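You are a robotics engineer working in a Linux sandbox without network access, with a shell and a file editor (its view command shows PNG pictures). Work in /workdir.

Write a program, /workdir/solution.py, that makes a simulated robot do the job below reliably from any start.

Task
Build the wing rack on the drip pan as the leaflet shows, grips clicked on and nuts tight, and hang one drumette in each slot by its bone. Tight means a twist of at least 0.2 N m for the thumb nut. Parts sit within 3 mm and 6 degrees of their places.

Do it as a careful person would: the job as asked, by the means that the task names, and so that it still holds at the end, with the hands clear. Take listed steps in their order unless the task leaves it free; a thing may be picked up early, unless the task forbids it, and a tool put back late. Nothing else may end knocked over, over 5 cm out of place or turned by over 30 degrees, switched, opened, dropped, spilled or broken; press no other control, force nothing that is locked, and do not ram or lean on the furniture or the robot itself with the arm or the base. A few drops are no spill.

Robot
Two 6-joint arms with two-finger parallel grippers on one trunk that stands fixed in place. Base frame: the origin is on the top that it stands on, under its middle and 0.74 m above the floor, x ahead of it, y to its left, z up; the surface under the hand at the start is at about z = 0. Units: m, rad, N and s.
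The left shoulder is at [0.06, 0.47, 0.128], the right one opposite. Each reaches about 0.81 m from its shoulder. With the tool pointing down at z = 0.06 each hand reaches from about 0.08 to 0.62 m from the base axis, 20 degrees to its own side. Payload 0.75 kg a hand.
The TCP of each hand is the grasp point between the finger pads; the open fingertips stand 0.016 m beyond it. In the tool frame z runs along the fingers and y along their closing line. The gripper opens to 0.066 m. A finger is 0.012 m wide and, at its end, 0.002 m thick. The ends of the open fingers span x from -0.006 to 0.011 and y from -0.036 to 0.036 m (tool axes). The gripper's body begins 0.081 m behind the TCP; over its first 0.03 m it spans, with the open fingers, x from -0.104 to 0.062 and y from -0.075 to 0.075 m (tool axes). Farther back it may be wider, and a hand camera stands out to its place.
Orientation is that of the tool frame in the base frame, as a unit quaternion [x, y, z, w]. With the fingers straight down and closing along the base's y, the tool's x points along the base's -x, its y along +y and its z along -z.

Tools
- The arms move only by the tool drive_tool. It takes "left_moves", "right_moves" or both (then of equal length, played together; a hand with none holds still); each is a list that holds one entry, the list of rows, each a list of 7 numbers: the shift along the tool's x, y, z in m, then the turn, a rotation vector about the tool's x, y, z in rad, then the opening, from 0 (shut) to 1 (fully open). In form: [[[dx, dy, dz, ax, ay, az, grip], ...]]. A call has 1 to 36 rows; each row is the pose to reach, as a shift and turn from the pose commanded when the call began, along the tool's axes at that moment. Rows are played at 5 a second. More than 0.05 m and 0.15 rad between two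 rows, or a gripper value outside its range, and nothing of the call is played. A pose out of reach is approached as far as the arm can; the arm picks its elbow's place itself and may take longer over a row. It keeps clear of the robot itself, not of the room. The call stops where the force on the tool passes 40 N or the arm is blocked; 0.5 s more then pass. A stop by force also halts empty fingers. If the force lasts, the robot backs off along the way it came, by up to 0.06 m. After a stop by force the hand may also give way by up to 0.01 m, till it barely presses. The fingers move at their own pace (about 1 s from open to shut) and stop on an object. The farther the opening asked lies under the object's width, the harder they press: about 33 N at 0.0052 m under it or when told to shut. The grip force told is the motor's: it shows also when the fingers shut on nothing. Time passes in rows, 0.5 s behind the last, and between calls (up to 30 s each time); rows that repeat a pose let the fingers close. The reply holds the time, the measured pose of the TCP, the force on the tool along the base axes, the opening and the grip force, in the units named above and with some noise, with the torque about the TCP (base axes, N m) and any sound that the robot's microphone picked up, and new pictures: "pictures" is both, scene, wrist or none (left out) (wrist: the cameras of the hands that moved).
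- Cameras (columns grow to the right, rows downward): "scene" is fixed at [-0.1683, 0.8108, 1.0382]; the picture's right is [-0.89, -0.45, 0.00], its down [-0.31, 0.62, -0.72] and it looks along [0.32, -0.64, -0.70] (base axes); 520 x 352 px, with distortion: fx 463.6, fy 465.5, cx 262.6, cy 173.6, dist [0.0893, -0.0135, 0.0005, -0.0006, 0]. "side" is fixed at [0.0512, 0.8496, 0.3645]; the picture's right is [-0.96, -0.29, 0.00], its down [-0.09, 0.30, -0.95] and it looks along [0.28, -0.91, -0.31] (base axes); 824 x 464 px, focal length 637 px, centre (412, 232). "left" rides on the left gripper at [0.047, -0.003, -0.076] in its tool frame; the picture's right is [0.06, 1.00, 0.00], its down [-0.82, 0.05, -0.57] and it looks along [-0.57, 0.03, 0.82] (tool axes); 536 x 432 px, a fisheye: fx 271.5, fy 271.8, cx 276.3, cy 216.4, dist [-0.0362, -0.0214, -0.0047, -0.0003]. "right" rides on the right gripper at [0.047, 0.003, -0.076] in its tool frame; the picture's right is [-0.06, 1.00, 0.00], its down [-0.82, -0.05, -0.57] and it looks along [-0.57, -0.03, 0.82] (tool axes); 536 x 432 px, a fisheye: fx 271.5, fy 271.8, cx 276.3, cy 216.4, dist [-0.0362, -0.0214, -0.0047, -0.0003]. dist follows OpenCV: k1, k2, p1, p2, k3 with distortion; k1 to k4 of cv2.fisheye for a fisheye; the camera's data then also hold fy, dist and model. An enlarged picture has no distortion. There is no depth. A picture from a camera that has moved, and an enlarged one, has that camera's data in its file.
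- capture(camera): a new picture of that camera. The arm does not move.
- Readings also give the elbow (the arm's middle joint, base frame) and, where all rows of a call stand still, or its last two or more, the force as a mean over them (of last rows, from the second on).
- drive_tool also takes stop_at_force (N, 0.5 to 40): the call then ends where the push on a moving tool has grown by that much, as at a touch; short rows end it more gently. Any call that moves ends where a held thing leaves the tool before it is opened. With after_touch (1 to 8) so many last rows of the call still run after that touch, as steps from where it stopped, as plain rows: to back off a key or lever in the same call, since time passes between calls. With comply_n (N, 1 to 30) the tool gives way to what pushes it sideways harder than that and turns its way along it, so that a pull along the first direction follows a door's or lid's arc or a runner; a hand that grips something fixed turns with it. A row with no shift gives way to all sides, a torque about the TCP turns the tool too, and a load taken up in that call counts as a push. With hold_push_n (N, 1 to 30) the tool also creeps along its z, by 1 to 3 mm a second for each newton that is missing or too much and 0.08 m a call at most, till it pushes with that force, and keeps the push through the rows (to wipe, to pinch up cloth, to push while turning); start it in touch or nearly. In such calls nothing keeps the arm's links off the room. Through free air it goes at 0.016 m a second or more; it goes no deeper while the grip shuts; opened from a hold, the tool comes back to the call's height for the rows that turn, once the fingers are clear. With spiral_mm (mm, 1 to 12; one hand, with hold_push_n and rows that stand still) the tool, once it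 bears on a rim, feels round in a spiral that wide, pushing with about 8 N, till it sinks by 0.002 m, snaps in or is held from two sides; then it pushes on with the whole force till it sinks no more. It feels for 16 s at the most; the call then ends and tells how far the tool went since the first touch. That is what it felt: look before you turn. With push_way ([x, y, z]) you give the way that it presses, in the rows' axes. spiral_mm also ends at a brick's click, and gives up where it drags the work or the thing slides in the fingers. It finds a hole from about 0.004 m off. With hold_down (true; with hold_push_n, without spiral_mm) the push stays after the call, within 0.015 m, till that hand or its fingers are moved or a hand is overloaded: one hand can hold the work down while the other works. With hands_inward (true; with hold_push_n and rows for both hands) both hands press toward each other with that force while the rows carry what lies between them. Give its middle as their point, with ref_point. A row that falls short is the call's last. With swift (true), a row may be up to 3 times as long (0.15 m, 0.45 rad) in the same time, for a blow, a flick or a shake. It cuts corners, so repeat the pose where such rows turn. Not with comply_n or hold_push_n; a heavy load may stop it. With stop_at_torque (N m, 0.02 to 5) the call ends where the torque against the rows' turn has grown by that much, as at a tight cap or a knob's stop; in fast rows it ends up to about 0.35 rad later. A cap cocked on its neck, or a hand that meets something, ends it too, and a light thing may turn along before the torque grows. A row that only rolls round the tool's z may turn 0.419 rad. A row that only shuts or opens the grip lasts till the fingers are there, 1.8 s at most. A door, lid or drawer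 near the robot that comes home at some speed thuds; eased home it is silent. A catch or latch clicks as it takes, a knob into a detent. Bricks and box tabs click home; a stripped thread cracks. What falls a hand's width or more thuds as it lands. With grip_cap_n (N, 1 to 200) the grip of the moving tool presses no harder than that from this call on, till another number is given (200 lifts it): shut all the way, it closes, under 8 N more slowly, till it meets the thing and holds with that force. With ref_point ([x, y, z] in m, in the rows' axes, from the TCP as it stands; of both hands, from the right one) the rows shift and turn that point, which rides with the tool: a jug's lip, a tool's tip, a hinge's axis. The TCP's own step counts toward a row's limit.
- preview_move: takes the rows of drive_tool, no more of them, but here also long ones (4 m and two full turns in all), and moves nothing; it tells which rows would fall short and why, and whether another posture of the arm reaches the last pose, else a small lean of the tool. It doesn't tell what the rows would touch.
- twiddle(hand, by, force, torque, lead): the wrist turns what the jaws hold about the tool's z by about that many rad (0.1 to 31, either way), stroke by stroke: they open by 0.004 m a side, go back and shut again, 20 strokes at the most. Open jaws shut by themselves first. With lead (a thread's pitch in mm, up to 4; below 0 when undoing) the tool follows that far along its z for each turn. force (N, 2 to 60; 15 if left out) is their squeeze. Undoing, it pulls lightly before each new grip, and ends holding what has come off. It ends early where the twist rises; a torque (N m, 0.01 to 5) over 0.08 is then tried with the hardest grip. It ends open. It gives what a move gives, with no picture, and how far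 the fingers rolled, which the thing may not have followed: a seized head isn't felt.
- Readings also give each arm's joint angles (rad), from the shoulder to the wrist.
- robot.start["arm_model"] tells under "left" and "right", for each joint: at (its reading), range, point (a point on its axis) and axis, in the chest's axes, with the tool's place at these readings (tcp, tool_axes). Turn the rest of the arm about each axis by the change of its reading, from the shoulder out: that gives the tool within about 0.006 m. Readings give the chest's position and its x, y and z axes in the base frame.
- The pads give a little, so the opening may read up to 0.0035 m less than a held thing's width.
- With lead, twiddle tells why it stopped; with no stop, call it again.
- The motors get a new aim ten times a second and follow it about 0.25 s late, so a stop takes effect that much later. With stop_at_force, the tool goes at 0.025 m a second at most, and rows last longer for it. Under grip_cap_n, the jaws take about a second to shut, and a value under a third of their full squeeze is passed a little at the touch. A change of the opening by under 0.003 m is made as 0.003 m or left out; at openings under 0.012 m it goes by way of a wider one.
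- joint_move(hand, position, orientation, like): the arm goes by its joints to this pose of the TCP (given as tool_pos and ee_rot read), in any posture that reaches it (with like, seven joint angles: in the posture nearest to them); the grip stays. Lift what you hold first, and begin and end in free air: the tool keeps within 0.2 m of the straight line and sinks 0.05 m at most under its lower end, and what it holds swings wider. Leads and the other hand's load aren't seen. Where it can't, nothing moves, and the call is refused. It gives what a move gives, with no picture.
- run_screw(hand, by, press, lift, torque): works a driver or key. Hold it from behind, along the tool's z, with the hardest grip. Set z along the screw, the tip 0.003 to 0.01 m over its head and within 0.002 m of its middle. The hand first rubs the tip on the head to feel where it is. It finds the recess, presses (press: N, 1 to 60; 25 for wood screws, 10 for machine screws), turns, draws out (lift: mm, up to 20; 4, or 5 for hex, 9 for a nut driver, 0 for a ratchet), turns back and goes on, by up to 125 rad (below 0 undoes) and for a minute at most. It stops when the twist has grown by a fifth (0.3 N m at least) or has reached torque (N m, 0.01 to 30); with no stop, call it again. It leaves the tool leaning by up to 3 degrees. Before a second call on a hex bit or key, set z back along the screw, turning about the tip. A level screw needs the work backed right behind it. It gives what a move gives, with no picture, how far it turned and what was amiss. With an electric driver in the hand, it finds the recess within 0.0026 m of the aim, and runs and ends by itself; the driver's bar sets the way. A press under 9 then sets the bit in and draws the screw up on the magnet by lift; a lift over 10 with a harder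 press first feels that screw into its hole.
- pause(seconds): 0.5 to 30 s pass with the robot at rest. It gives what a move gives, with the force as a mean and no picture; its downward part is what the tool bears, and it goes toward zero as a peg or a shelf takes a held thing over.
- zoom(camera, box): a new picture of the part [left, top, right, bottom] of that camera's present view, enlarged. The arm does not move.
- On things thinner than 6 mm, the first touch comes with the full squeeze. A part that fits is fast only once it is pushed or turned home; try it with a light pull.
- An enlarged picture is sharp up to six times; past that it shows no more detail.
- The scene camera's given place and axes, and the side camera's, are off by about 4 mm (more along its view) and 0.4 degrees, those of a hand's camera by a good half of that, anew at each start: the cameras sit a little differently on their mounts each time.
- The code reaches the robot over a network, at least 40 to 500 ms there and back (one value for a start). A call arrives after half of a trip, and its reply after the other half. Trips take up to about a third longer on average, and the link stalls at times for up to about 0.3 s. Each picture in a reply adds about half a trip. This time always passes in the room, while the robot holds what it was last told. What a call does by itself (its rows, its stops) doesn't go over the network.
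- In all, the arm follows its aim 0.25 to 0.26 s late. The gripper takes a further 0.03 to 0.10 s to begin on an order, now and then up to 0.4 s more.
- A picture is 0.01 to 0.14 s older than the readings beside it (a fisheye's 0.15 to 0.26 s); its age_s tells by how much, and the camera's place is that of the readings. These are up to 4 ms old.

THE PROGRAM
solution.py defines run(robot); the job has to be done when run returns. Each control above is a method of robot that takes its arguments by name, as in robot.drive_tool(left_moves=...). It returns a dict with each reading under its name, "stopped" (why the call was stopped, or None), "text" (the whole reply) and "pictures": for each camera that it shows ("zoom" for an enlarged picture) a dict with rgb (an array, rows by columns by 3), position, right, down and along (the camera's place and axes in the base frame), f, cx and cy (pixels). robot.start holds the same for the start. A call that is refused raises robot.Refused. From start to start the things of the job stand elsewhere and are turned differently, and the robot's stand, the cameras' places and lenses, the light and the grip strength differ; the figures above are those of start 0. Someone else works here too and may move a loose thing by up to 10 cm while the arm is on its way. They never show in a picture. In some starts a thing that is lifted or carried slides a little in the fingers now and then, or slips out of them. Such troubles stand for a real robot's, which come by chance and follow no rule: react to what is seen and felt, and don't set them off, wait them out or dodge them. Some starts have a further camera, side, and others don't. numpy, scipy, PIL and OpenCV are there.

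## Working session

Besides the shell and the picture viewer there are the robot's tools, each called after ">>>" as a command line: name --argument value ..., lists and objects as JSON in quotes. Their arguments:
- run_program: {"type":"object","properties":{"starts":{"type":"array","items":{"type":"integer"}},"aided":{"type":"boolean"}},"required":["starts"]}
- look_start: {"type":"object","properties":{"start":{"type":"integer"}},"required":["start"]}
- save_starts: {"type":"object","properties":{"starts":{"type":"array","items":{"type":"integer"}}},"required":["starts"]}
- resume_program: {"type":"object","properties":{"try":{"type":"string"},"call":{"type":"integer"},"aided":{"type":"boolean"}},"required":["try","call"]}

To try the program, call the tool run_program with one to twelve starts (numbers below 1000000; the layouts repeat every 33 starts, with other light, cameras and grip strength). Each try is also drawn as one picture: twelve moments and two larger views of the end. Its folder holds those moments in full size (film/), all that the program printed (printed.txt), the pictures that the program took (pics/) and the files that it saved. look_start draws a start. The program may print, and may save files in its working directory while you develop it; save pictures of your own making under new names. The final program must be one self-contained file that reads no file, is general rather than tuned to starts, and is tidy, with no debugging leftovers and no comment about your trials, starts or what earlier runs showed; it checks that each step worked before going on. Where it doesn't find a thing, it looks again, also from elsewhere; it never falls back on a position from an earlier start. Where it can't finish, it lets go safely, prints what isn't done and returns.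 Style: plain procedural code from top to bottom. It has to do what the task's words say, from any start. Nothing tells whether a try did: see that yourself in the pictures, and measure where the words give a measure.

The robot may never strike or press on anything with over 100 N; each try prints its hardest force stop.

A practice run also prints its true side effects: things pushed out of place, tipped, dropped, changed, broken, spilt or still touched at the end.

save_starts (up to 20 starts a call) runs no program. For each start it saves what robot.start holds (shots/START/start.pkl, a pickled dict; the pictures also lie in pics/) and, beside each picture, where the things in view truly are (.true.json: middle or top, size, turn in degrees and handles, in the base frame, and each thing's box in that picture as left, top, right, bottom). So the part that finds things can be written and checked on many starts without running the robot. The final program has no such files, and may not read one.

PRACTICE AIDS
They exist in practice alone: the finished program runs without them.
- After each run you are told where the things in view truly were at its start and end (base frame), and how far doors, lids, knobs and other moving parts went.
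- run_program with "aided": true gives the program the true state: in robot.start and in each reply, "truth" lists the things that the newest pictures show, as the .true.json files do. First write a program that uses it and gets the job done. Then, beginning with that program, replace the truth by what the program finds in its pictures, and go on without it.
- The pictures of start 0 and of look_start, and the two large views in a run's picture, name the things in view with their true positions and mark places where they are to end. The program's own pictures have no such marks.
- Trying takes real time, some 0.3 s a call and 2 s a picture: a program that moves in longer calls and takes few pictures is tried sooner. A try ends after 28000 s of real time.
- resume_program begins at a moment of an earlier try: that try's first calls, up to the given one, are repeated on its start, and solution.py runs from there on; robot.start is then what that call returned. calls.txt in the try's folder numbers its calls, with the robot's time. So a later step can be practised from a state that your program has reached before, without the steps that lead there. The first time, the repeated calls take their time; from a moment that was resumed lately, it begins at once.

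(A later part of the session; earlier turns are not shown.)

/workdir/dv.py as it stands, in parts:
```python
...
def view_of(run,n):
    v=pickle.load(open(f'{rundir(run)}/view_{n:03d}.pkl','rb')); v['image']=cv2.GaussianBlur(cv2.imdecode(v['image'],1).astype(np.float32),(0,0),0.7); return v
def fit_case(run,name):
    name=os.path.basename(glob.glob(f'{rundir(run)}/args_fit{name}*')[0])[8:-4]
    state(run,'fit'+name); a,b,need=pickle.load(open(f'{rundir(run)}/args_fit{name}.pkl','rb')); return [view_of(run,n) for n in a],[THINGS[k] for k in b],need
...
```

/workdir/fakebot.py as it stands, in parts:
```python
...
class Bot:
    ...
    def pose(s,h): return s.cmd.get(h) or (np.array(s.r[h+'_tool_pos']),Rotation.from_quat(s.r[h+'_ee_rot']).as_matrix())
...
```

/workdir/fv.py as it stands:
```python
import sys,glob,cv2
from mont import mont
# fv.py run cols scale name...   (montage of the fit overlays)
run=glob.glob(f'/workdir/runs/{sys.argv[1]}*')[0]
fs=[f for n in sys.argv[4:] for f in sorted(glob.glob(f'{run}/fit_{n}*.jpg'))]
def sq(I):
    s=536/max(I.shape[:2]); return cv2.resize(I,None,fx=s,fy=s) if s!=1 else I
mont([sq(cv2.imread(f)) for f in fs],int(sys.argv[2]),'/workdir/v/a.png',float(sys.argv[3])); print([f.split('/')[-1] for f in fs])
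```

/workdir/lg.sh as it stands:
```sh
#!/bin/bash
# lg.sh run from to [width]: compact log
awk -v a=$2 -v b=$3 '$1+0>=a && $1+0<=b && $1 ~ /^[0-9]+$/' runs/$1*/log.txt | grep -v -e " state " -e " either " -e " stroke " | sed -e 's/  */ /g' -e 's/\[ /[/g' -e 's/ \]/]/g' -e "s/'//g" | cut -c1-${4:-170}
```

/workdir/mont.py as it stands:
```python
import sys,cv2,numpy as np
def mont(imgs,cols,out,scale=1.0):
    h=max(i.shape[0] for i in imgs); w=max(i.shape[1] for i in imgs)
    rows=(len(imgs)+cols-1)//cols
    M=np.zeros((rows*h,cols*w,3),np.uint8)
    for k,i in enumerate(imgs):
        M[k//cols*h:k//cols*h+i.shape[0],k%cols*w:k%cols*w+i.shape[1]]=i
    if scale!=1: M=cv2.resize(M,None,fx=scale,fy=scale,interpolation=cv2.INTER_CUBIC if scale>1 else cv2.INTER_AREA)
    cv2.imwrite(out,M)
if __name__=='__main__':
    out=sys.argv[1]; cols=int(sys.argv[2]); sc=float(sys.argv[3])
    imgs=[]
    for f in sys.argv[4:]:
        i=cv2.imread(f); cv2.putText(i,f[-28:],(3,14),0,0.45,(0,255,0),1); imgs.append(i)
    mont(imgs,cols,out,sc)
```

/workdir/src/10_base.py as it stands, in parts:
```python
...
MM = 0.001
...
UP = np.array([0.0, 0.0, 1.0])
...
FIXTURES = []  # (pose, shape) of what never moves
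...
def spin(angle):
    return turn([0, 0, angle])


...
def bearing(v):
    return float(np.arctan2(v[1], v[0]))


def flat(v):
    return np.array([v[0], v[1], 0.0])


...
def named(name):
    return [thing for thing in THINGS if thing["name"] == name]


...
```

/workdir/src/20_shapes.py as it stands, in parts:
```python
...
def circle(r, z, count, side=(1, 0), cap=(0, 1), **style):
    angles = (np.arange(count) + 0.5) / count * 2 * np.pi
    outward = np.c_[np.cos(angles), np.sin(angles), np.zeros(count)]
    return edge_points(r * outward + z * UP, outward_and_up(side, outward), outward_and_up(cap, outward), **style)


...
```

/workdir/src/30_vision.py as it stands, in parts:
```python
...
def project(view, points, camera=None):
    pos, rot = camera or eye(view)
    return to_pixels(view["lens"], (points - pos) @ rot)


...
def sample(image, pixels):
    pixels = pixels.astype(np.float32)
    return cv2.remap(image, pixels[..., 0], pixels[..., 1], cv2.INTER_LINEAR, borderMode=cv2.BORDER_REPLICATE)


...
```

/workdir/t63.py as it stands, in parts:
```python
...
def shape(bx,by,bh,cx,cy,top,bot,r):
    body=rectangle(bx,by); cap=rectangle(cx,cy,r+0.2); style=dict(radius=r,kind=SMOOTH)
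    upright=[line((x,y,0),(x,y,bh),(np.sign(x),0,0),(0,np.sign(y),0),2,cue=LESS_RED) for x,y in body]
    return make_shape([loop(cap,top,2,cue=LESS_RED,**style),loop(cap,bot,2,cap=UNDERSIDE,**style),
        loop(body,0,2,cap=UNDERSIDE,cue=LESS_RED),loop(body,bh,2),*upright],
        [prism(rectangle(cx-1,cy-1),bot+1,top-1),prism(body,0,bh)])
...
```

View /workdir/v/a.png

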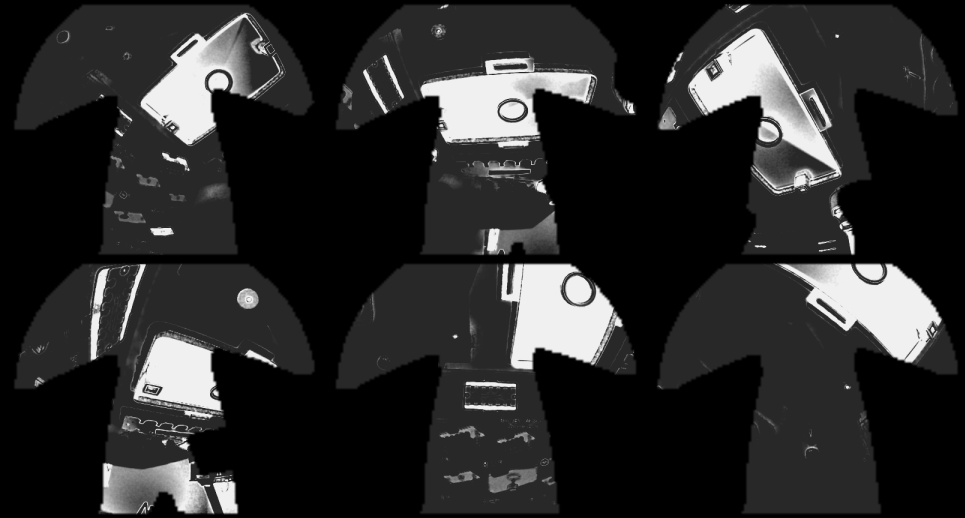

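```bash
cd /workdir && grep -n "STEP" runs/038_start176/log.txt; ./lg.sh 038_start176 150 330 200 | head -120
```

```text
1:   0    0.0 STEP finding the parts
59:  62  102.9 STEP grip 1
82: 103  196.6 STEP grip 2
97: 128  235.3 STEP steam cup
118: 164  285.7 STEP drawing the pan into reach
128: 179  309.8 STEP post 1
164: 234  393.6 STEP post 2
214: 314  560.1 STEP plate
 155 276.9 first [-0.4 1.7 6.9]
 156 278.1 enter cup miss [-0.4 0.8 -0.2] off [-1.9 -0.6 0.8] depth 8.30 turn [0.2 0.3 0.2]
 157 278.9 sink [-1.8 -0.6 0.8]
 158 279.8 home cup off [-1.8 -0.6 0.7] [-1.1, -3.2, 7.0]
 163 285.7 fit 044_62 pan 0.69 d[-0.1 0.1 0.] r[-0. -0. 0.1] 
 164 285.7 best cup 0 of 2 first 0.62 110 top [(0, 0.62, 110), (1, 0.62, 98)]
 164 285.7 fit 045_63 cup 0.62 d[-0.2 -0.3 0.8] r[0.5 -0.2 0.] pan 0.72 d[-0. 0.1 0.] r[-0. 0. 0.] 
 164 285.7 seated cup [-0.2 -0.3 0.8] lean [0.5 -0.2 0.]
 164 285.7 STEP drawing the pan into reach
 164 285.7 working place [255. -45.4 0.] -0.36 14.37 from [348.2 -35.4 -0.1] 1.64
 166 288.5 fit 046_64 pan 0.69 d[0.2 -0.1 0.] r[-0. 0. -0.] 
 170 294.8 take pan miss [-0.3 -0.5 -1.2] width 55.40 force 20.40 moved [-0.1 0.6 0.7]
 170 294.8 slide [-93. -10. 0.] -2.14
 171 299.0 slide [-16. 5.1 0.] 1.86
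 172 300.6 slide [-3.8 1.7 0.] 0.67
 173 301.7 slide [4.9 -1.3 0.] -0.35
 179 309.8 fit 047_65 pan 0.64 d[0.5 0.8 -0.1] r[-0. -0. 3.7] 
 179 309.8 STEP post 1
 179 309.8 plan post right cost 0.20 open 34.00 tool [1.8 0. -9.8] [-0.1 1.7 -9.8] from [404.8 -226.6 8.9] to [-136. 0. 4.]
 181 313.0 best post 0 of 2 first 0.50 36 top [(0, 0.5, 36), (1, 0.49, 28)]
 181 313.0 fit 048_66 post 0.50 d[0.3 0.5 0.5] r[0.2 -0.1 -1.9] 
 184 318.3 take post miss [0.3 -0.6 -1.4] width 15.30 force 20.90 moved [-0.3 0.4 0.4]
 188 327.2 fit 050_67 pan 0.64 d[0.1 -0.2 -0.2] r[-0. -0. 0.] 
 188 327.2 best post 3 of 10 first 0.35 16 top [(3, 0.44, 27), (2, 0.4, 20), (8, 0.41, 18)]
 188 327.2 fit 050_68 post 0.43 d[-0. 0. -0.] r[0. -0. 0.1] pan 0.69 d[0. 0.1 -0.1] r[-0. 0. 0.] 
 198 339.3 first [0.7 1.6 35.2]
 199 340.4 enter post miss [-0.5 -1.7 -4.7] off [0.3 -2.7 29.7] depth 34.00 turn [-0.3 -0.2 -0.4]
 200 341.4 sink [0.2 -5.3 22.1]
 201 342.4 sink [-1.2 -10.7 7.2]
 202 343.7 sink [-1.5 -13.2 -4.6]
 203 345.1 home post off [-1.1 -28.6 -21.9] [-1.2, -5.2, 13.0]
 206 350.0 TROUBLE a post is not where it was
 211 355.9 fit 052_69 post 0.38 d[-7. 6.1 -0.3] r[0.1 1.8 2.6] 
 211 355.9 plan post right cost 0.18 open 34.00 tool [1.8 0. -9.8] [-0.1 1.7 -9.9] from [494.7 -227.9 8.] to [-136. 0. 4.]
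 213 360.7 best post 0 of 2 first 0.49 32 top [(0, 0.49, 32), (1, 0.47, 25)]
 213 360.7 fit 053_70 post 0.48 d[-1.1 0.2 1.2] r[0.1 0.2 -0.8] 
 217 367.0 take post miss [-0.2 -0.2 0.] width 15.30 force 20.80 moved [0.4 0. -0.4]
 221 376.5 fit 055_71 pan 0.52 d[-0.2 1.6 -0.] r[-0. 0. -0.6] 
 221 376.5 best post 0 of 2 first 0.61 64 top [(0, 0.61, 64), (1, 0.62, 58)]
 221 376.5 fit 055_72 post 0.62 d[0.3 0.2 -1.2] r[0.7 0.4 0.4] pan 0.52 d[0. 0.1 -0.] r[-0. 0. 0.] 
 223 380.4 enter post miss [0.6 0.2 -0.4] off [-1.4 0.9 30.4] depth 34.00 turn [0.4 0.3 0.3]
 224 381.3 sink [-1.2 0.6 22.6]
 225 382.3 sink [-1.4 0.4 15.2]
 226 383.2 sink [-1.3 0.9 7.7]
 227 384.2 sink [-1.4 0.7 0.4]
 228 385.8 home post off [-1.3 0.2 -0.7] [-1.2, 3.0, 11.3]
 233 393.6 fit 056_73 pan 0.61 d[0.3 -0.2 -0.] r[-0. -0. 0.2] 
 234 393.6 best post 0 of 2 first 0.59 90 top [(0, 0.59, 90), (1, 0.35, 20)]
 234 393.6 fit 057_74 post 0.60 d[0.1 0.9 -2.9] r[-0.6 -0.6 -0.2] pan 0.56 d[-0.2 -0.2 -0.] r[-0. 0. 0.] 
 234 393.6 seated post [0.3 1.2 -3.] lean [-0.6 -0.6 -0.2]
 234 393.6 STEP post 2
 234 393.6 plan post right cost 7.94 open 34.00 tool [7.4 0.4 -6.7] [-6.5 -4.1 -6.4] from [-4.4 -53.8 7.7] to (spot, array([155., -190., 0.]))
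 235 414.4 * drive_tool None right hand out of reach, approached as far as the arm can: row 7 (row 7: the arm would meet the robots body; short by 0.012 m and 0.175 rad)
 236 415.1 TROUBLE the right hand did not get to where it was sent
 239 419.6 plan post right cost 9.17 open 34.00 tool [-0.6 8.7 -5.] [7.3 4.7 -5.] from [-4.4 -53.8 7.7] to (spot, array([155., -190., 0.]))
 241 442.4 best post 0 of 2 first 0.18 -8 top [(0, 0.18, -8), (1, 0.17, -13)]
 241 442.4 fit 058_75 post 0.21 d[0. 0. 0.] r[0. 0. 0.] REJECTED
 241 442.4 TROUBLE a post is not where it was
 243 445.3 * drive_tool None right hand out of reach, approached as far as the arm can: row 1 (row 1: the arm cant take that pose from this posture; short by 0.035 m and 0.087 rad)
 244 446.0 TROUBLE the right hand did not get to where it was sent
 246 448.6 * drive_tool None right hand out of reach, approached as far as the arm can: row 1 (row 1: the arm cant take that pose from this posture; short by 0.031 m and 0.087 rad)
 247 449.4 TROUBLE the right hand did not get to where it was sent
 252 456.7 fit 059_76 post 0.30 d[0. 0. 0.] r[0. 0. 0.] REJECTED
 252 456.7 fit 060_77 post 0.29 d[0. 0. 0.] r[0. 0. 0.] REJECTED
 254 462.2 fit 060_78 post 0.28 d[0. 0. 0.] r[0. 0. 0.] REJECTED
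 256 468.6 fit 062_79 post 0.51 d[8.4 -0.9 -1.3] r[0.4 -0.2 4.5] 
 256 468.6 plan post right cost 0.21 open 34.00 tool [-0.1 1.8 -9.8] [-0.1 1.7 -9.9] from [113.4 -48.4 6.7] to [136. 0. 4.]
 258 473.3 best post 1 of 2 first 0.28 4 top [(1, 0.5, 27), (0, 0.28, 4)]
 258 473.3 fit 063_80 post 0.50 d[0.2 -0.1 -1.5] r[-0.2 -0.1 -0.7] 
 262 479.6 take post miss [-0.2 -0.4 0.3] width 15.10 force 21.20 moved [-0.4 -0. -0.6]
 264 485.7 * drive_tool None right hand out of reach, approached as far as the arm can: row 15 (row 15: joint 5 at its end (1 is at the shoulder); short by 0.004 m and 0.0 rad)
 266 488.4 TROUBLE the right hand did not get to where it was sent
 268 491.6 put away post 6.07 [337.6 -308.3 73.2] tool [1.4 0.9 -9.9]
 270 497.2 best post 0 of 2 first 0.57 35 top [(0, 0.57, 35), (1, 0.57, 31)]
 270 497.2 fit 064_81 post 0.57 d[-0.7 0.7 -1.1] r[-0.1 -0.1 -0.1] 
 270 497.2 put away post 6.07 [337.7 -308.9 72.] tool [1.4 0.9 -9.9]
 274 502.7 low 1.06 [-0.2, -0.1, 11.7]
 277 508.7 plan post right cost 0.46 open 34.00 tool [1. -1.4 -9.9] [-0.1 1.7 -9.9] from [336.4 -309.3 1.1] to [136. 0. 4.]
 279 512.5 best post 0 of 2 first 0.41 24 top [(0, 0.41, 24), (1, 0.41, 18)]
 279 512.5 fit 065_82 post 0.41 d[0.4 -0.6 -0.3] r[-0.1 -0.3 -0.1] 
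 283 518.9 take post miss [-0.1 0.4 0.9] width 15.30 force 21.20 moved [0. -0.4 -1.1]
 287 528.4 fit 067_83 pan 0.61 d[-0.3 0.2 0.1] r[-0. -0.1 0.] 
 287 528.4 best post 0 of 2 first 0.62 59 top [(0, 0.62, 59), (1, 0.62, 52)]
 287 528.4 fit 067_84 post 0.60 d[-1.3 0.3 -0.5] r[0.3 0.3 -0.] pan 0.60 d[0.1 -0. 0.] r[-0. -0. -0.] 
 290 533.2 first [2. 1.2 34.9]
 291 534.4 enter post miss [0.5 0.3 1.2] off [2.2 1.2 34.8] depth 34.00 turn [1. -0.5 -0.1]
 302 546.6 first [0.2 2.3 32.7]
 303 547.7 enter post miss [1.2 0.2 -1.4] off [-0.9 1. 26.5] depth 34.00 turn [-0.2 -0.3 0.5]
 304 548.9 sink [-1.1 1. 17.2]
 305 550.1 sink [-0.5 1. 9.6]
 306 551.0 sink [-0.6 1. 3.4]
 307 551.8 sink [-0.8 0.9 2.9]
 308 553.2 home post off [-0.8 0.2 0.5] [-1.2, 0.2, 13.5]
 313 560.1 fit 068_85 pan 0.64 d[0.1 -0.1 -0.] r[-0. -0. -0.2] 
 314 560.1 best post 0 of 2 first 0.58 88 top [(0, 0.58, 88), (1, 0.56, 66)]
 314 560.1 fit 069_86 post 0.58 d[-0.1 0.6 -1.6] r[-0.3 -0.1 -0.8] pan 0.57 d[-0.2 -0.1 0.] r[-0. -0.1 -0.1] 
 314 560.1 seated post [0.1 1. -1.7] lean [-0.3 -0.1 -0.8]
 314 560.1 STEP plate
 314 560.1 plan plate left cost 1.18 open 24.00 tool [1.7 0. -9.8] [1.8 0.1 -9.8] from [350.4 160.3 19.6] to [0. 0. 110.]
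 317 568.3 best plate 0 of 2 first 0.62 115 top [(0, 0.62, 115), (1, 0.62, 103)]
 317 568.3 fit 070_87 plate 0.62 d[0. -0.2 -0.] r[-0.2 -0.1 0.1] 
 321 573.6 take plate miss [0.4 0. 0.2] width 5.80 force 20.50 moved [-0.2 0.4 -0.1]
```

```bash
cd /workdir && python fv.py 038_start176 3 0.9 048 050_68 052 055_72
```

```text
['fit_048_66_048.jpg', 'fit_050_68_049.jpg', 'fit_050_68_050.jpg', 'fit_052_69_051.jpg', 'fit_052_69_052.jpg', 'fit_055_72_054.jpg', 'fit_055_72_055.jpg']
```

View /workdir/v/a.png

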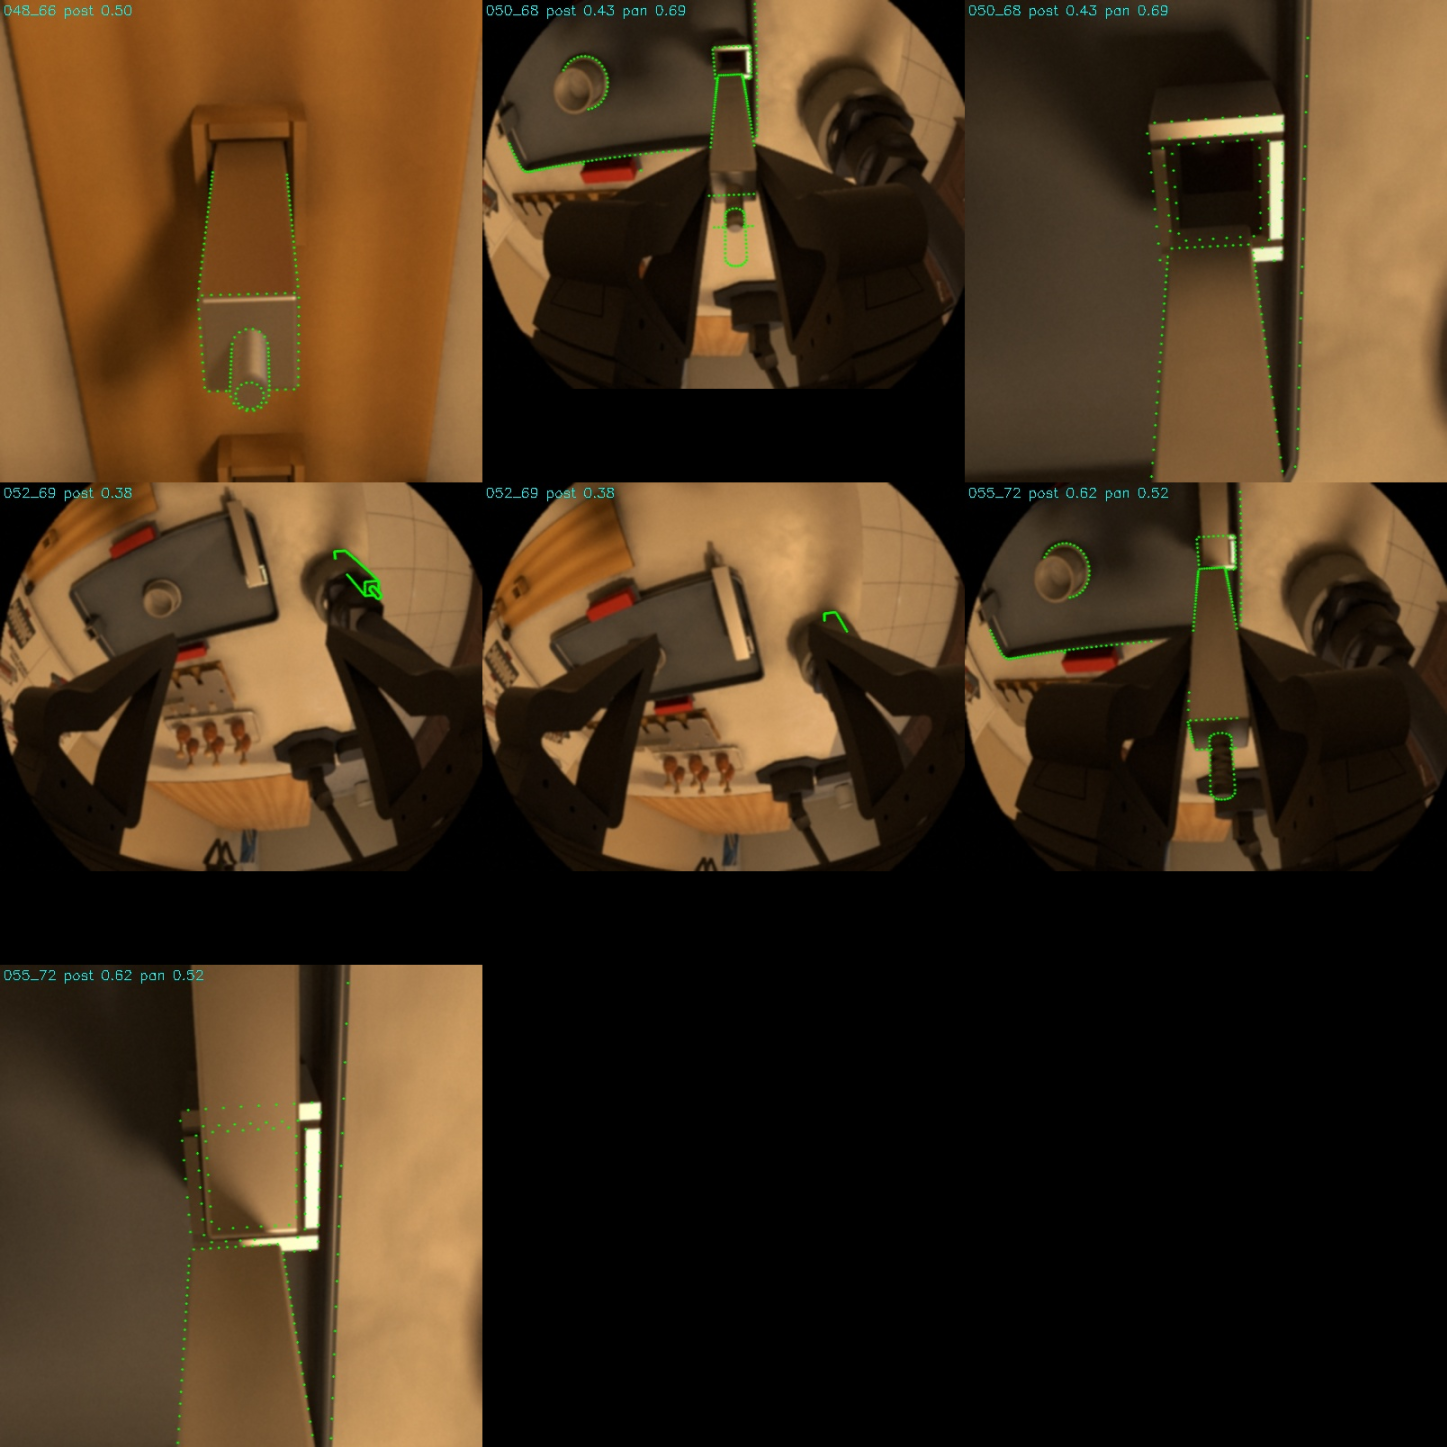

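```bash
cd /workdir && grep -n -e "STEP left" -e TROUBLE runs/038_start177/log.txt | head -12; a=$(grep "held thing left" runs/038_start177/log.txt | head -1 | awk '{print $1}'); ./lg.sh 038_start177 $((a-8)) $((a+25)) 220 | head -40; echo; a=$(grep "STEP left drumette 6" runs/038_start177/log.txt | head -1 | awk '{print $1}'); ./lg.sh 038_start177 $a $((a+30)) 220 | head -40
```

```text
307: 597 1209.4 STEP left drumette 1
326: 618 1245.4 STEP left drumette 2
333: 626 1265.0 TROUBLE the left hand was stopped: stopped in row 17 (left hand): the held thing left the tool; the commanded pose is now the measured one
353: 655 1314.6 STEP left drumette 3
372: 677 1354.7 STEP left drumette 4
391: 700 1396.3 STEP left drumette 5
410: 733 1451.3 STEP left drumette 6
414: 735 1456.1 TROUBLE a drumette is not where it was
429: 748 1486.4 TROUBLE no drumette can be taken hold of
433: 753 1504.6 TROUBLE no drumette can be taken hold of
437: 758 1522.6 TROUBLE no drumette can be taken hold of
441: 763 1540.5 TROUBLE no drumette can be taken hold of
 618 1245.4 best drumette 0 of 2 first 0.45 24 top [(0, 0.45, 24), (1, 0.41, 14)]
 618 1245.4 fit 099_110 drumette 0.46 d[1.3 0.8 -0.4] r[0.5 -0.8 -6.9] plate 0.60 d[0.2 0. 0.2] r[0.1 0. -0.] 
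 618 1245.4 seated drumette [1.1 0.7 -0.6] lean [0.5 -0.8 -6.9]
 618 1245.4 STEP left drumette 2
 618 1245.4 plan drumette left cost 0.23 open 38.00 tool [1.7 -0.1 -9.9] [0.9 -1.5 -9.9] from [344.5 396.5 5.4] to [63. 29.7 45.7]
 620 1250.6 best drumette 0 of 2 first 0.48 18 top [(0, 0.48, 18), (1, 0.48, 15)]
 620 1250.6 fit 100_111 drumette 0.48 d[0.8 -0.2 0.3] r[-0.2 -0.4 -17.2] 
 624 1258.4 take drumette miss [-0.4 -0.8 1.] width 16.30 force 22.90 moved [0.4 0.6 -1.9]
 626 1265.0 * drive_tool stopped in row 17 (left hand): the held thing left the tool; the commanded pose is now the measured one heard: thud | stopped in row 17 (left hand): the held thing left the tool; the commanded po
 626 1265.0 TROUBLE the left hand was stopped: stopped in row 17 (left hand): the held thing left the tool; the commanded pose is now the measured one
 634 1277.0 fit 101_112 drumette 0.37 d[1.6 -4.4 -0.8] r[-2.8 1.7 1.9] 
 634 1277.0 plan drumette left cost 0.24 open 38.00 tool [1.8 0.1 -9.8] [0.9 -1.5 -9.9] from [372.5 451.9 5.8] to [63. 29.7 45.7]
 636 1281.6 best drumette 0 of 2 first 0.42 13 top [(0, 0.42, 13), (1, 0.44, 12)]
 636 1281.6 fit 103_113 drumette 0.42 d[0.4 -0.3 1.] r[-0.3 -0.5 22.3] 
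 639 1288.3 take drumette miss [0.2 -0.4 0.5] width 16.70 force 23.20 moved [-0. 0.1 -1.5]
 643 1296.0 fit 105_114 plate 0.57 d[0.1 1.6 0.4] r[-0.2 -0. 0.1] 
 643 1296.0 best drumette 0 of 2 first 0.46 31 top [(0, 0.46, 31), (1, 0.45, 25)]
 643 1296.0 fit 105_115 drumette 0.44 d[-0.2 0.2 -0.6] r[0.5 0.5 0.1] plate 0.56 d[-0. 0.1 0.3] r[-0.2 0. -0.] 
 649 1306.1 fit 107_116 plate 0.58 d[0.2 -1.9 0.3] r[0.2 -0.1 -0.1] 
 649 1306.1 best drumette 0 of 2 first 0.49 27 top [(0, 0.49, 27), (1, 0.49, 21)]
 649 1306.1 fit 107_117 drumette 0.48 d[-0.1 0.1 -0.1] r[-0.1 -0.2 0.2] plate 0.58 d[0. -0.3 0.1] r[0.2 -0.1 -0.1] 
 649 1306.1 hang in [-0.7 1.1 10.5] [-1.5, 2.1, -0.9]
 650 1309.0 hang down [-0.9 -0.1 7.2] room -5.24 [-2.0, 3.1, -0.4]

 733 1451.3 best drumette 0 of 2 first 0.44 22 top [(0, 0.44, 22), (1, 0.45, 18)]
 733 1451.3 fit 130_140 drumette 0.44 d[0.3 0.9 -0.9] r[0.6 -1.1 0.9] plate 0.58 d[0.2 -0.3 0.1] r[-0. -0. -0.] 
 733 1451.3 seated drumette [0.1 1.2 -0.9] lean [0.6 -1.1 0.9]
 733 1451.3 STEP left drumette 6
 733 1451.3 plan drumette left cost 0.17 open 38.00 tool [1.2 -1.3 -9.8] [0. -1.7 -9.8] from [271.4 233.2 4.1] to [-105. 29.7 45.7]
 735 1456.1 best drumette 0 of 2 first 0.11 -10 top [(0, 0.11, -10), (1, 0.14, -11)]
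 735 1456.1 fit 131_141 drumette 0.10 d[0. 0. 0.] r[0. 0. 0.] REJECTED
 735 1456.1 TROUBLE a drumette is not where it was
 740 1464.1 fit 133_142 drumette 0.28 d[0. 0. 0.] r[0. 0. 0.] REJECTED
 740 1464.1 fit 133_143 drumette 0.25 d[0. 0. 0.] r[0. 0. 0.] REJECTED
 740 1464.1 fit 133_144 drumette 0.13 d[0. 0. 0.] r[0. 0. 0.] REJECTED
 742 1468.9 fit 133_145 drumette 0.25 d[0. 0. 0.] r[0. 0. 0.] REJECTED
 742 1468.9 fit 133_146 drumette 0.14 d[0. 0. 0.] r[0. 0. 0.] REJECTED
 742 1468.9 fit 134_147 drumette 0.18 d[0. 0. 0.] r[0. 0. 0.] REJECTED
 744 1475.6 fit 135_148 drumette 0.25 d[0. 0. 0.] r[0. 0. 0.] REJECTED
 744 1475.6 fit 135_149 drumette 0.15 d[0. 0. 0.] r[0. 0. 0.] REJECTED
 744 1475.6 fit 135_150 drumette 0.17 d[0. 0. 0.] r[0. 0. 0.] REJECTED
 744 1475.6 best drumette 7 of 18 first 0.19 -4 top [(7, 0.48, 36), (8, 0.58, 21), (5, 0.28, -1)]
 744 1475.6 fit 135_151 drumette 0.52 d[0.3 0.8 -1.] r[4.2 -1. 1.1] 
 748 1486.4 best drumette 1 of 20 first 0.09 -24 top [(1, 0.41, 14), (9, 0.4, 12), (10, 0.4, 11)]
 748 1486.4 fit 137_152 drumette 0.39 d[0.2 0.5 0.2] r[-0.5 0.5 0.2] 
 748 1486.4 inspected drumette [293.7 221.7 29.1] lean [-51.5 -85.7 0.] low 6.83
 748 1486.4 TROUBLE no drumette can be taken hold of
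 753 1504.6 best drumette 9 of 20 first 0.07 -30 top [(9, 0.41, 13), (10, 0.41, 13), (1, 0.39, 12)]
 753 1504.6 fit 139_153 drumette 0.40 d[0.1 0.2 -0.] r[-1.8 1. -0.2] 
 753 1504.6 inspected drumette [293.7 221.8 28.9] lean [-51.4 -85.7 0.] low 6.71
 753 1504.6 TROUBLE no drumette can be taken hold of
 758 1522.6 best drumette 10 of 20 first 0.06 -31 top [(10, 0.39, 12), (9, 0.38, 12), (1, 0.39, 11)]
 758 1522.6 fit 141_154 drumette 0.39 d[-0.1 -0. 0.] r[0.5 -0.2 0.1] 
 758 1522.6 inspected drumette [293.5 221.6 29.3] lean [-51.7 -85.6 0.] low 6.98
 758 1522.6 TROUBLE no drumette can be taken hold of
 763 1540.5 best drumette 9 of 20 first 0.08 -29 top [(9, 0.39, 14), (1, 0.4, 11), (10, 0.38, 11)]
 763 1540.5 fit 143_155 drumette 0.39 d[-0.6 -0.9 1.] r[-0.5 -1.8 -1.1] 
 763 1540.5 inspected drumette [293.7 221.7 29.1] lean [-51.5 -85.6 0.] low 6.97
 763 1540.5 TROUBLE no drumette can be taken hold of
```

```bash
cd /workdir && a=$(grep "held thing left" runs/038_start180/log.txt | head -1 | awk '{print $1}'); ./lg.sh 038_start180 $((a-8)) $((a+22)) 220 | head -40; grep -h "best" runs/03[78]*/log.txt | awk '$6==10 || $7==10' | awk '$5>1' | wc -l; for r in runs/03[78]*; do grep -H "best" $r/log.txt | awk -v r=$r '$8==10 && $6>0 {print substr(r,6), $2,$5,$6,$10,$11,$13,$14,$15}'; done | head -60
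```

```text
 243 497.9 fit 058_77 pan 0.68 d[0.1 -0.1 0.] r[-0. -0. 0.2] 
 244 497.9 best post 0 of 2 first 0.62 99 top [(0, 0.62, 99), (1, 0.62, 88)]
 244 497.9 fit 059_78 post 0.62 d[-0.5 0.5 -0.2] r[-0. 0.2 0.4] pan 0.68 d[-0.2 0.1 0.] r[0. -0. -0.1] 
 244 497.9 seated post [-0.3 0.7 -0.3] lean [-0. 0.2 0.4]
 244 497.9 STEP plate
 244 497.9 plan plate left cost 0.16 open 24.00 tool [-0. 0. -10.] [-0. 0. -10.] from [343.3 265.9 19.4] to [0. 0. 110.]
 247 507.0 best plate 0 of 2 first 0.62 122 top [(0, 0.62, 122), (1, 0.62, 109)]
 247 507.0 fit 060_79 plate 0.62 d[0. 0.2 0.2] r[-0.2 -0.1 -0.] 
 250 512.5 take plate miss [-0.1 0.8 -1.1] width 5.60 force 25.60 moved [0.2 -0.8 0.6]
 251 514.2 * drive_tool stopped in row 5 (left hand): the held thing left the tool; the commanded pose is now the measured one stopped in row 5 (left hand): the held thing left the tool; the commanded pose is now the mea
 251 514.2 TROUBLE the left hand was stopped: stopped in row 5 (left hand): the held thing left the tool; the commanded pose is now the measured one
 259 525.9 fit 062_80 plate 0.63 d[0.5 -0.6 -0.7] r[-0.1 0.2 -0.1] 
 259 525.9 plan plate left cost 0.77 open 24.00 tool [-0. -0. -10.] [-0. 0. -10.] from [340.5 266.9 19.3] to [0. 0. 110.]
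 261 537.1 best plate 0 of 2 first 0.59 112 top [(0, 0.59, 112), (1, 0.6, 99)]
 261 537.1 fit 063_81 plate 0.59 d[1.3 -0.8 0.5] r[-0.3 0.1 -0.] 
 265 543.7 take plate miss [0. -0.5 0.5] width 5.60 force 26.40 moved [-0. 0.4 -0.7]
1
038_start176 188 post 3 0.35 16 [(3, 0.44, 27),
```

```bash
cd /workdir && python fv.py 038_start177 4 0.7 101 131 135_151 137
```

```text
['fit_101_112_101.jpg', 'fit_101_112_102.jpg', 'fit_131_141_131.jpg', 'fit_135_151_132.jpg', 'fit_135_151_134.jpg', 'fit_135_151_135.jpg', 'fit_137_152_136.jpg', 'fit_137_152_137.jpg']
```

View /workdir/v/a.png

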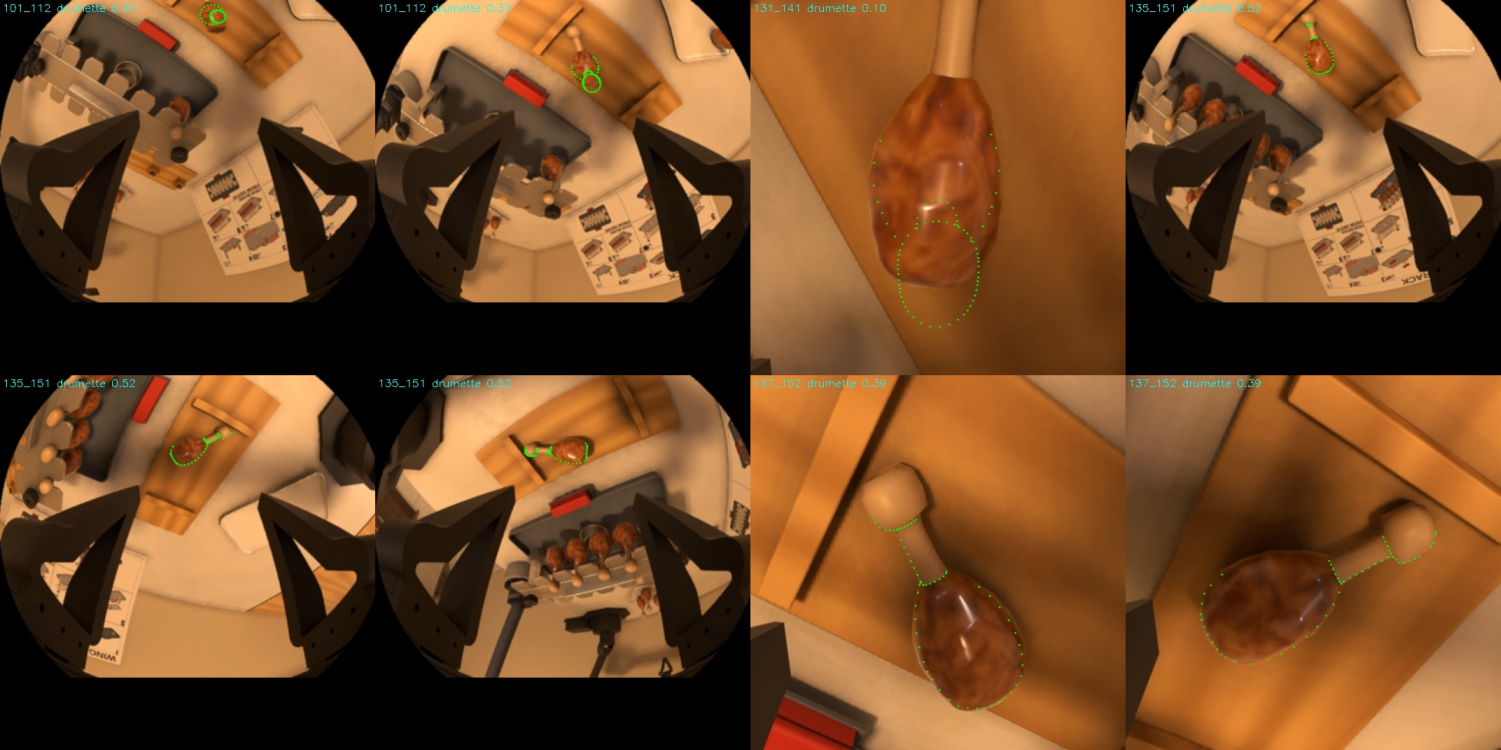

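```bash
cd /workdir && cat > t81.py <<'E'
from dv import *
def ortho(v,pose,z,hx,hy,sc=3):
    g=np.stack(np.meshgrid(np.arange(-hx,hx,1/sc),np.arange(hy,-hy,-1/sc)),-1)*MM
    P=np.concatenate([g,np.zeros(g.shape[:2]+(1,))],-1)@pose[1].T+flat(pose[0])+z*MM*UP
    I=np.ascontiguousarray(sample(v['image'],project(v,P))[...,::-1]).clip(0,255).astype(np.uint8)
    for x in range(-hx//20*20,hx,20):
        for y in range(-hy//20*20,hy,20): cv2.circle(I,(int((x+hx)*sc),int((hy-y)*sc)),3 if x==0 or y==0 else 1,(0,255,0),-1)
    return I
if __name__=='__main__':
    run='038_start177'
    fit_case(run,'135_151')
    rest=FIXTURES[4][0]; print(len(FIXTURES),rest[0])
    rest=(rest[0],spin(bearing(rest[1][:,0])))
    mont([ortho(view_of(run,n),rest,z,180,80,2) for n in (132,134,135) for z in (8,20)],2,'v/a.png')
E
python t81.py
```

```text
7 [0.29 0.25 0.02]
```

View /workdir/v/a.png

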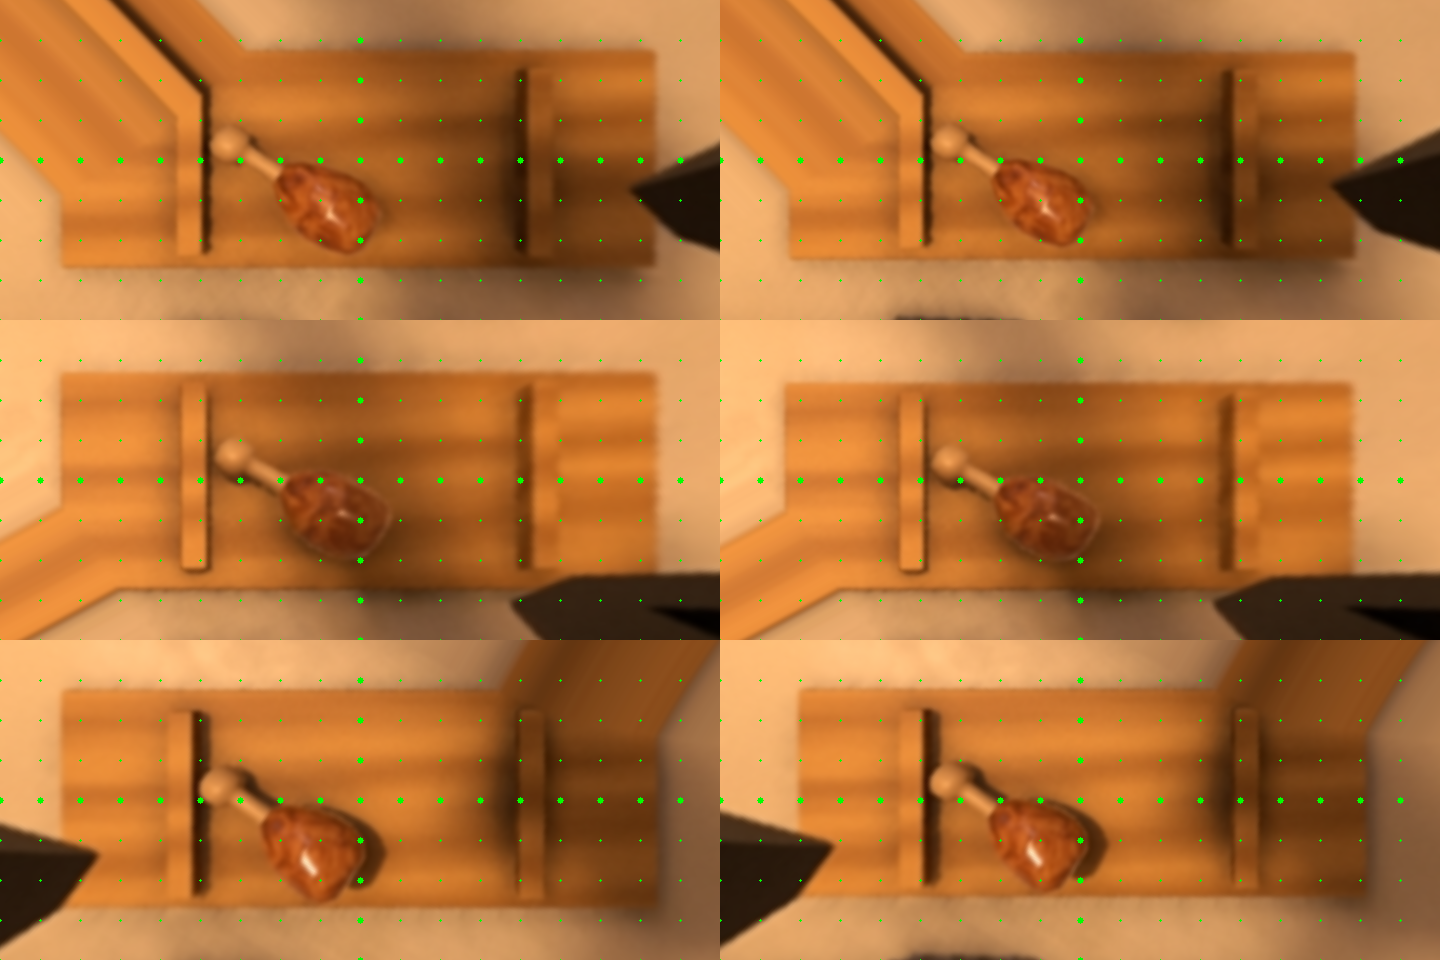

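```bash
cd /workdir && cat > t82.py <<'E'
from t81 import *
run='038_start177'
fit_case(run,'135_151')
tray=FIXTURES[5][0]; print(tray[0])
ims=[ortho(view_of(run,n),tray,z,140,90,2.5) for n,z in ((134,5),(134,11))]
run='038_start176'
views,_,_=fit_case(run,'047_65')
pan=named('pan')[0]['value']
ims+=[ortho(views[0],pan,z,170,110,2) for z in (4,19.7)]
views,_,_=fit_case(run,'050_68')
pan=named('pan')[0]['value']
ims+=[ortho(views[0],pan,z,170,110,2) for z in (4,19.7)]
mont(ims,2,'v/a.png')
E
python t82.py
```

```text
[0.3  0.45 0.  ]
```

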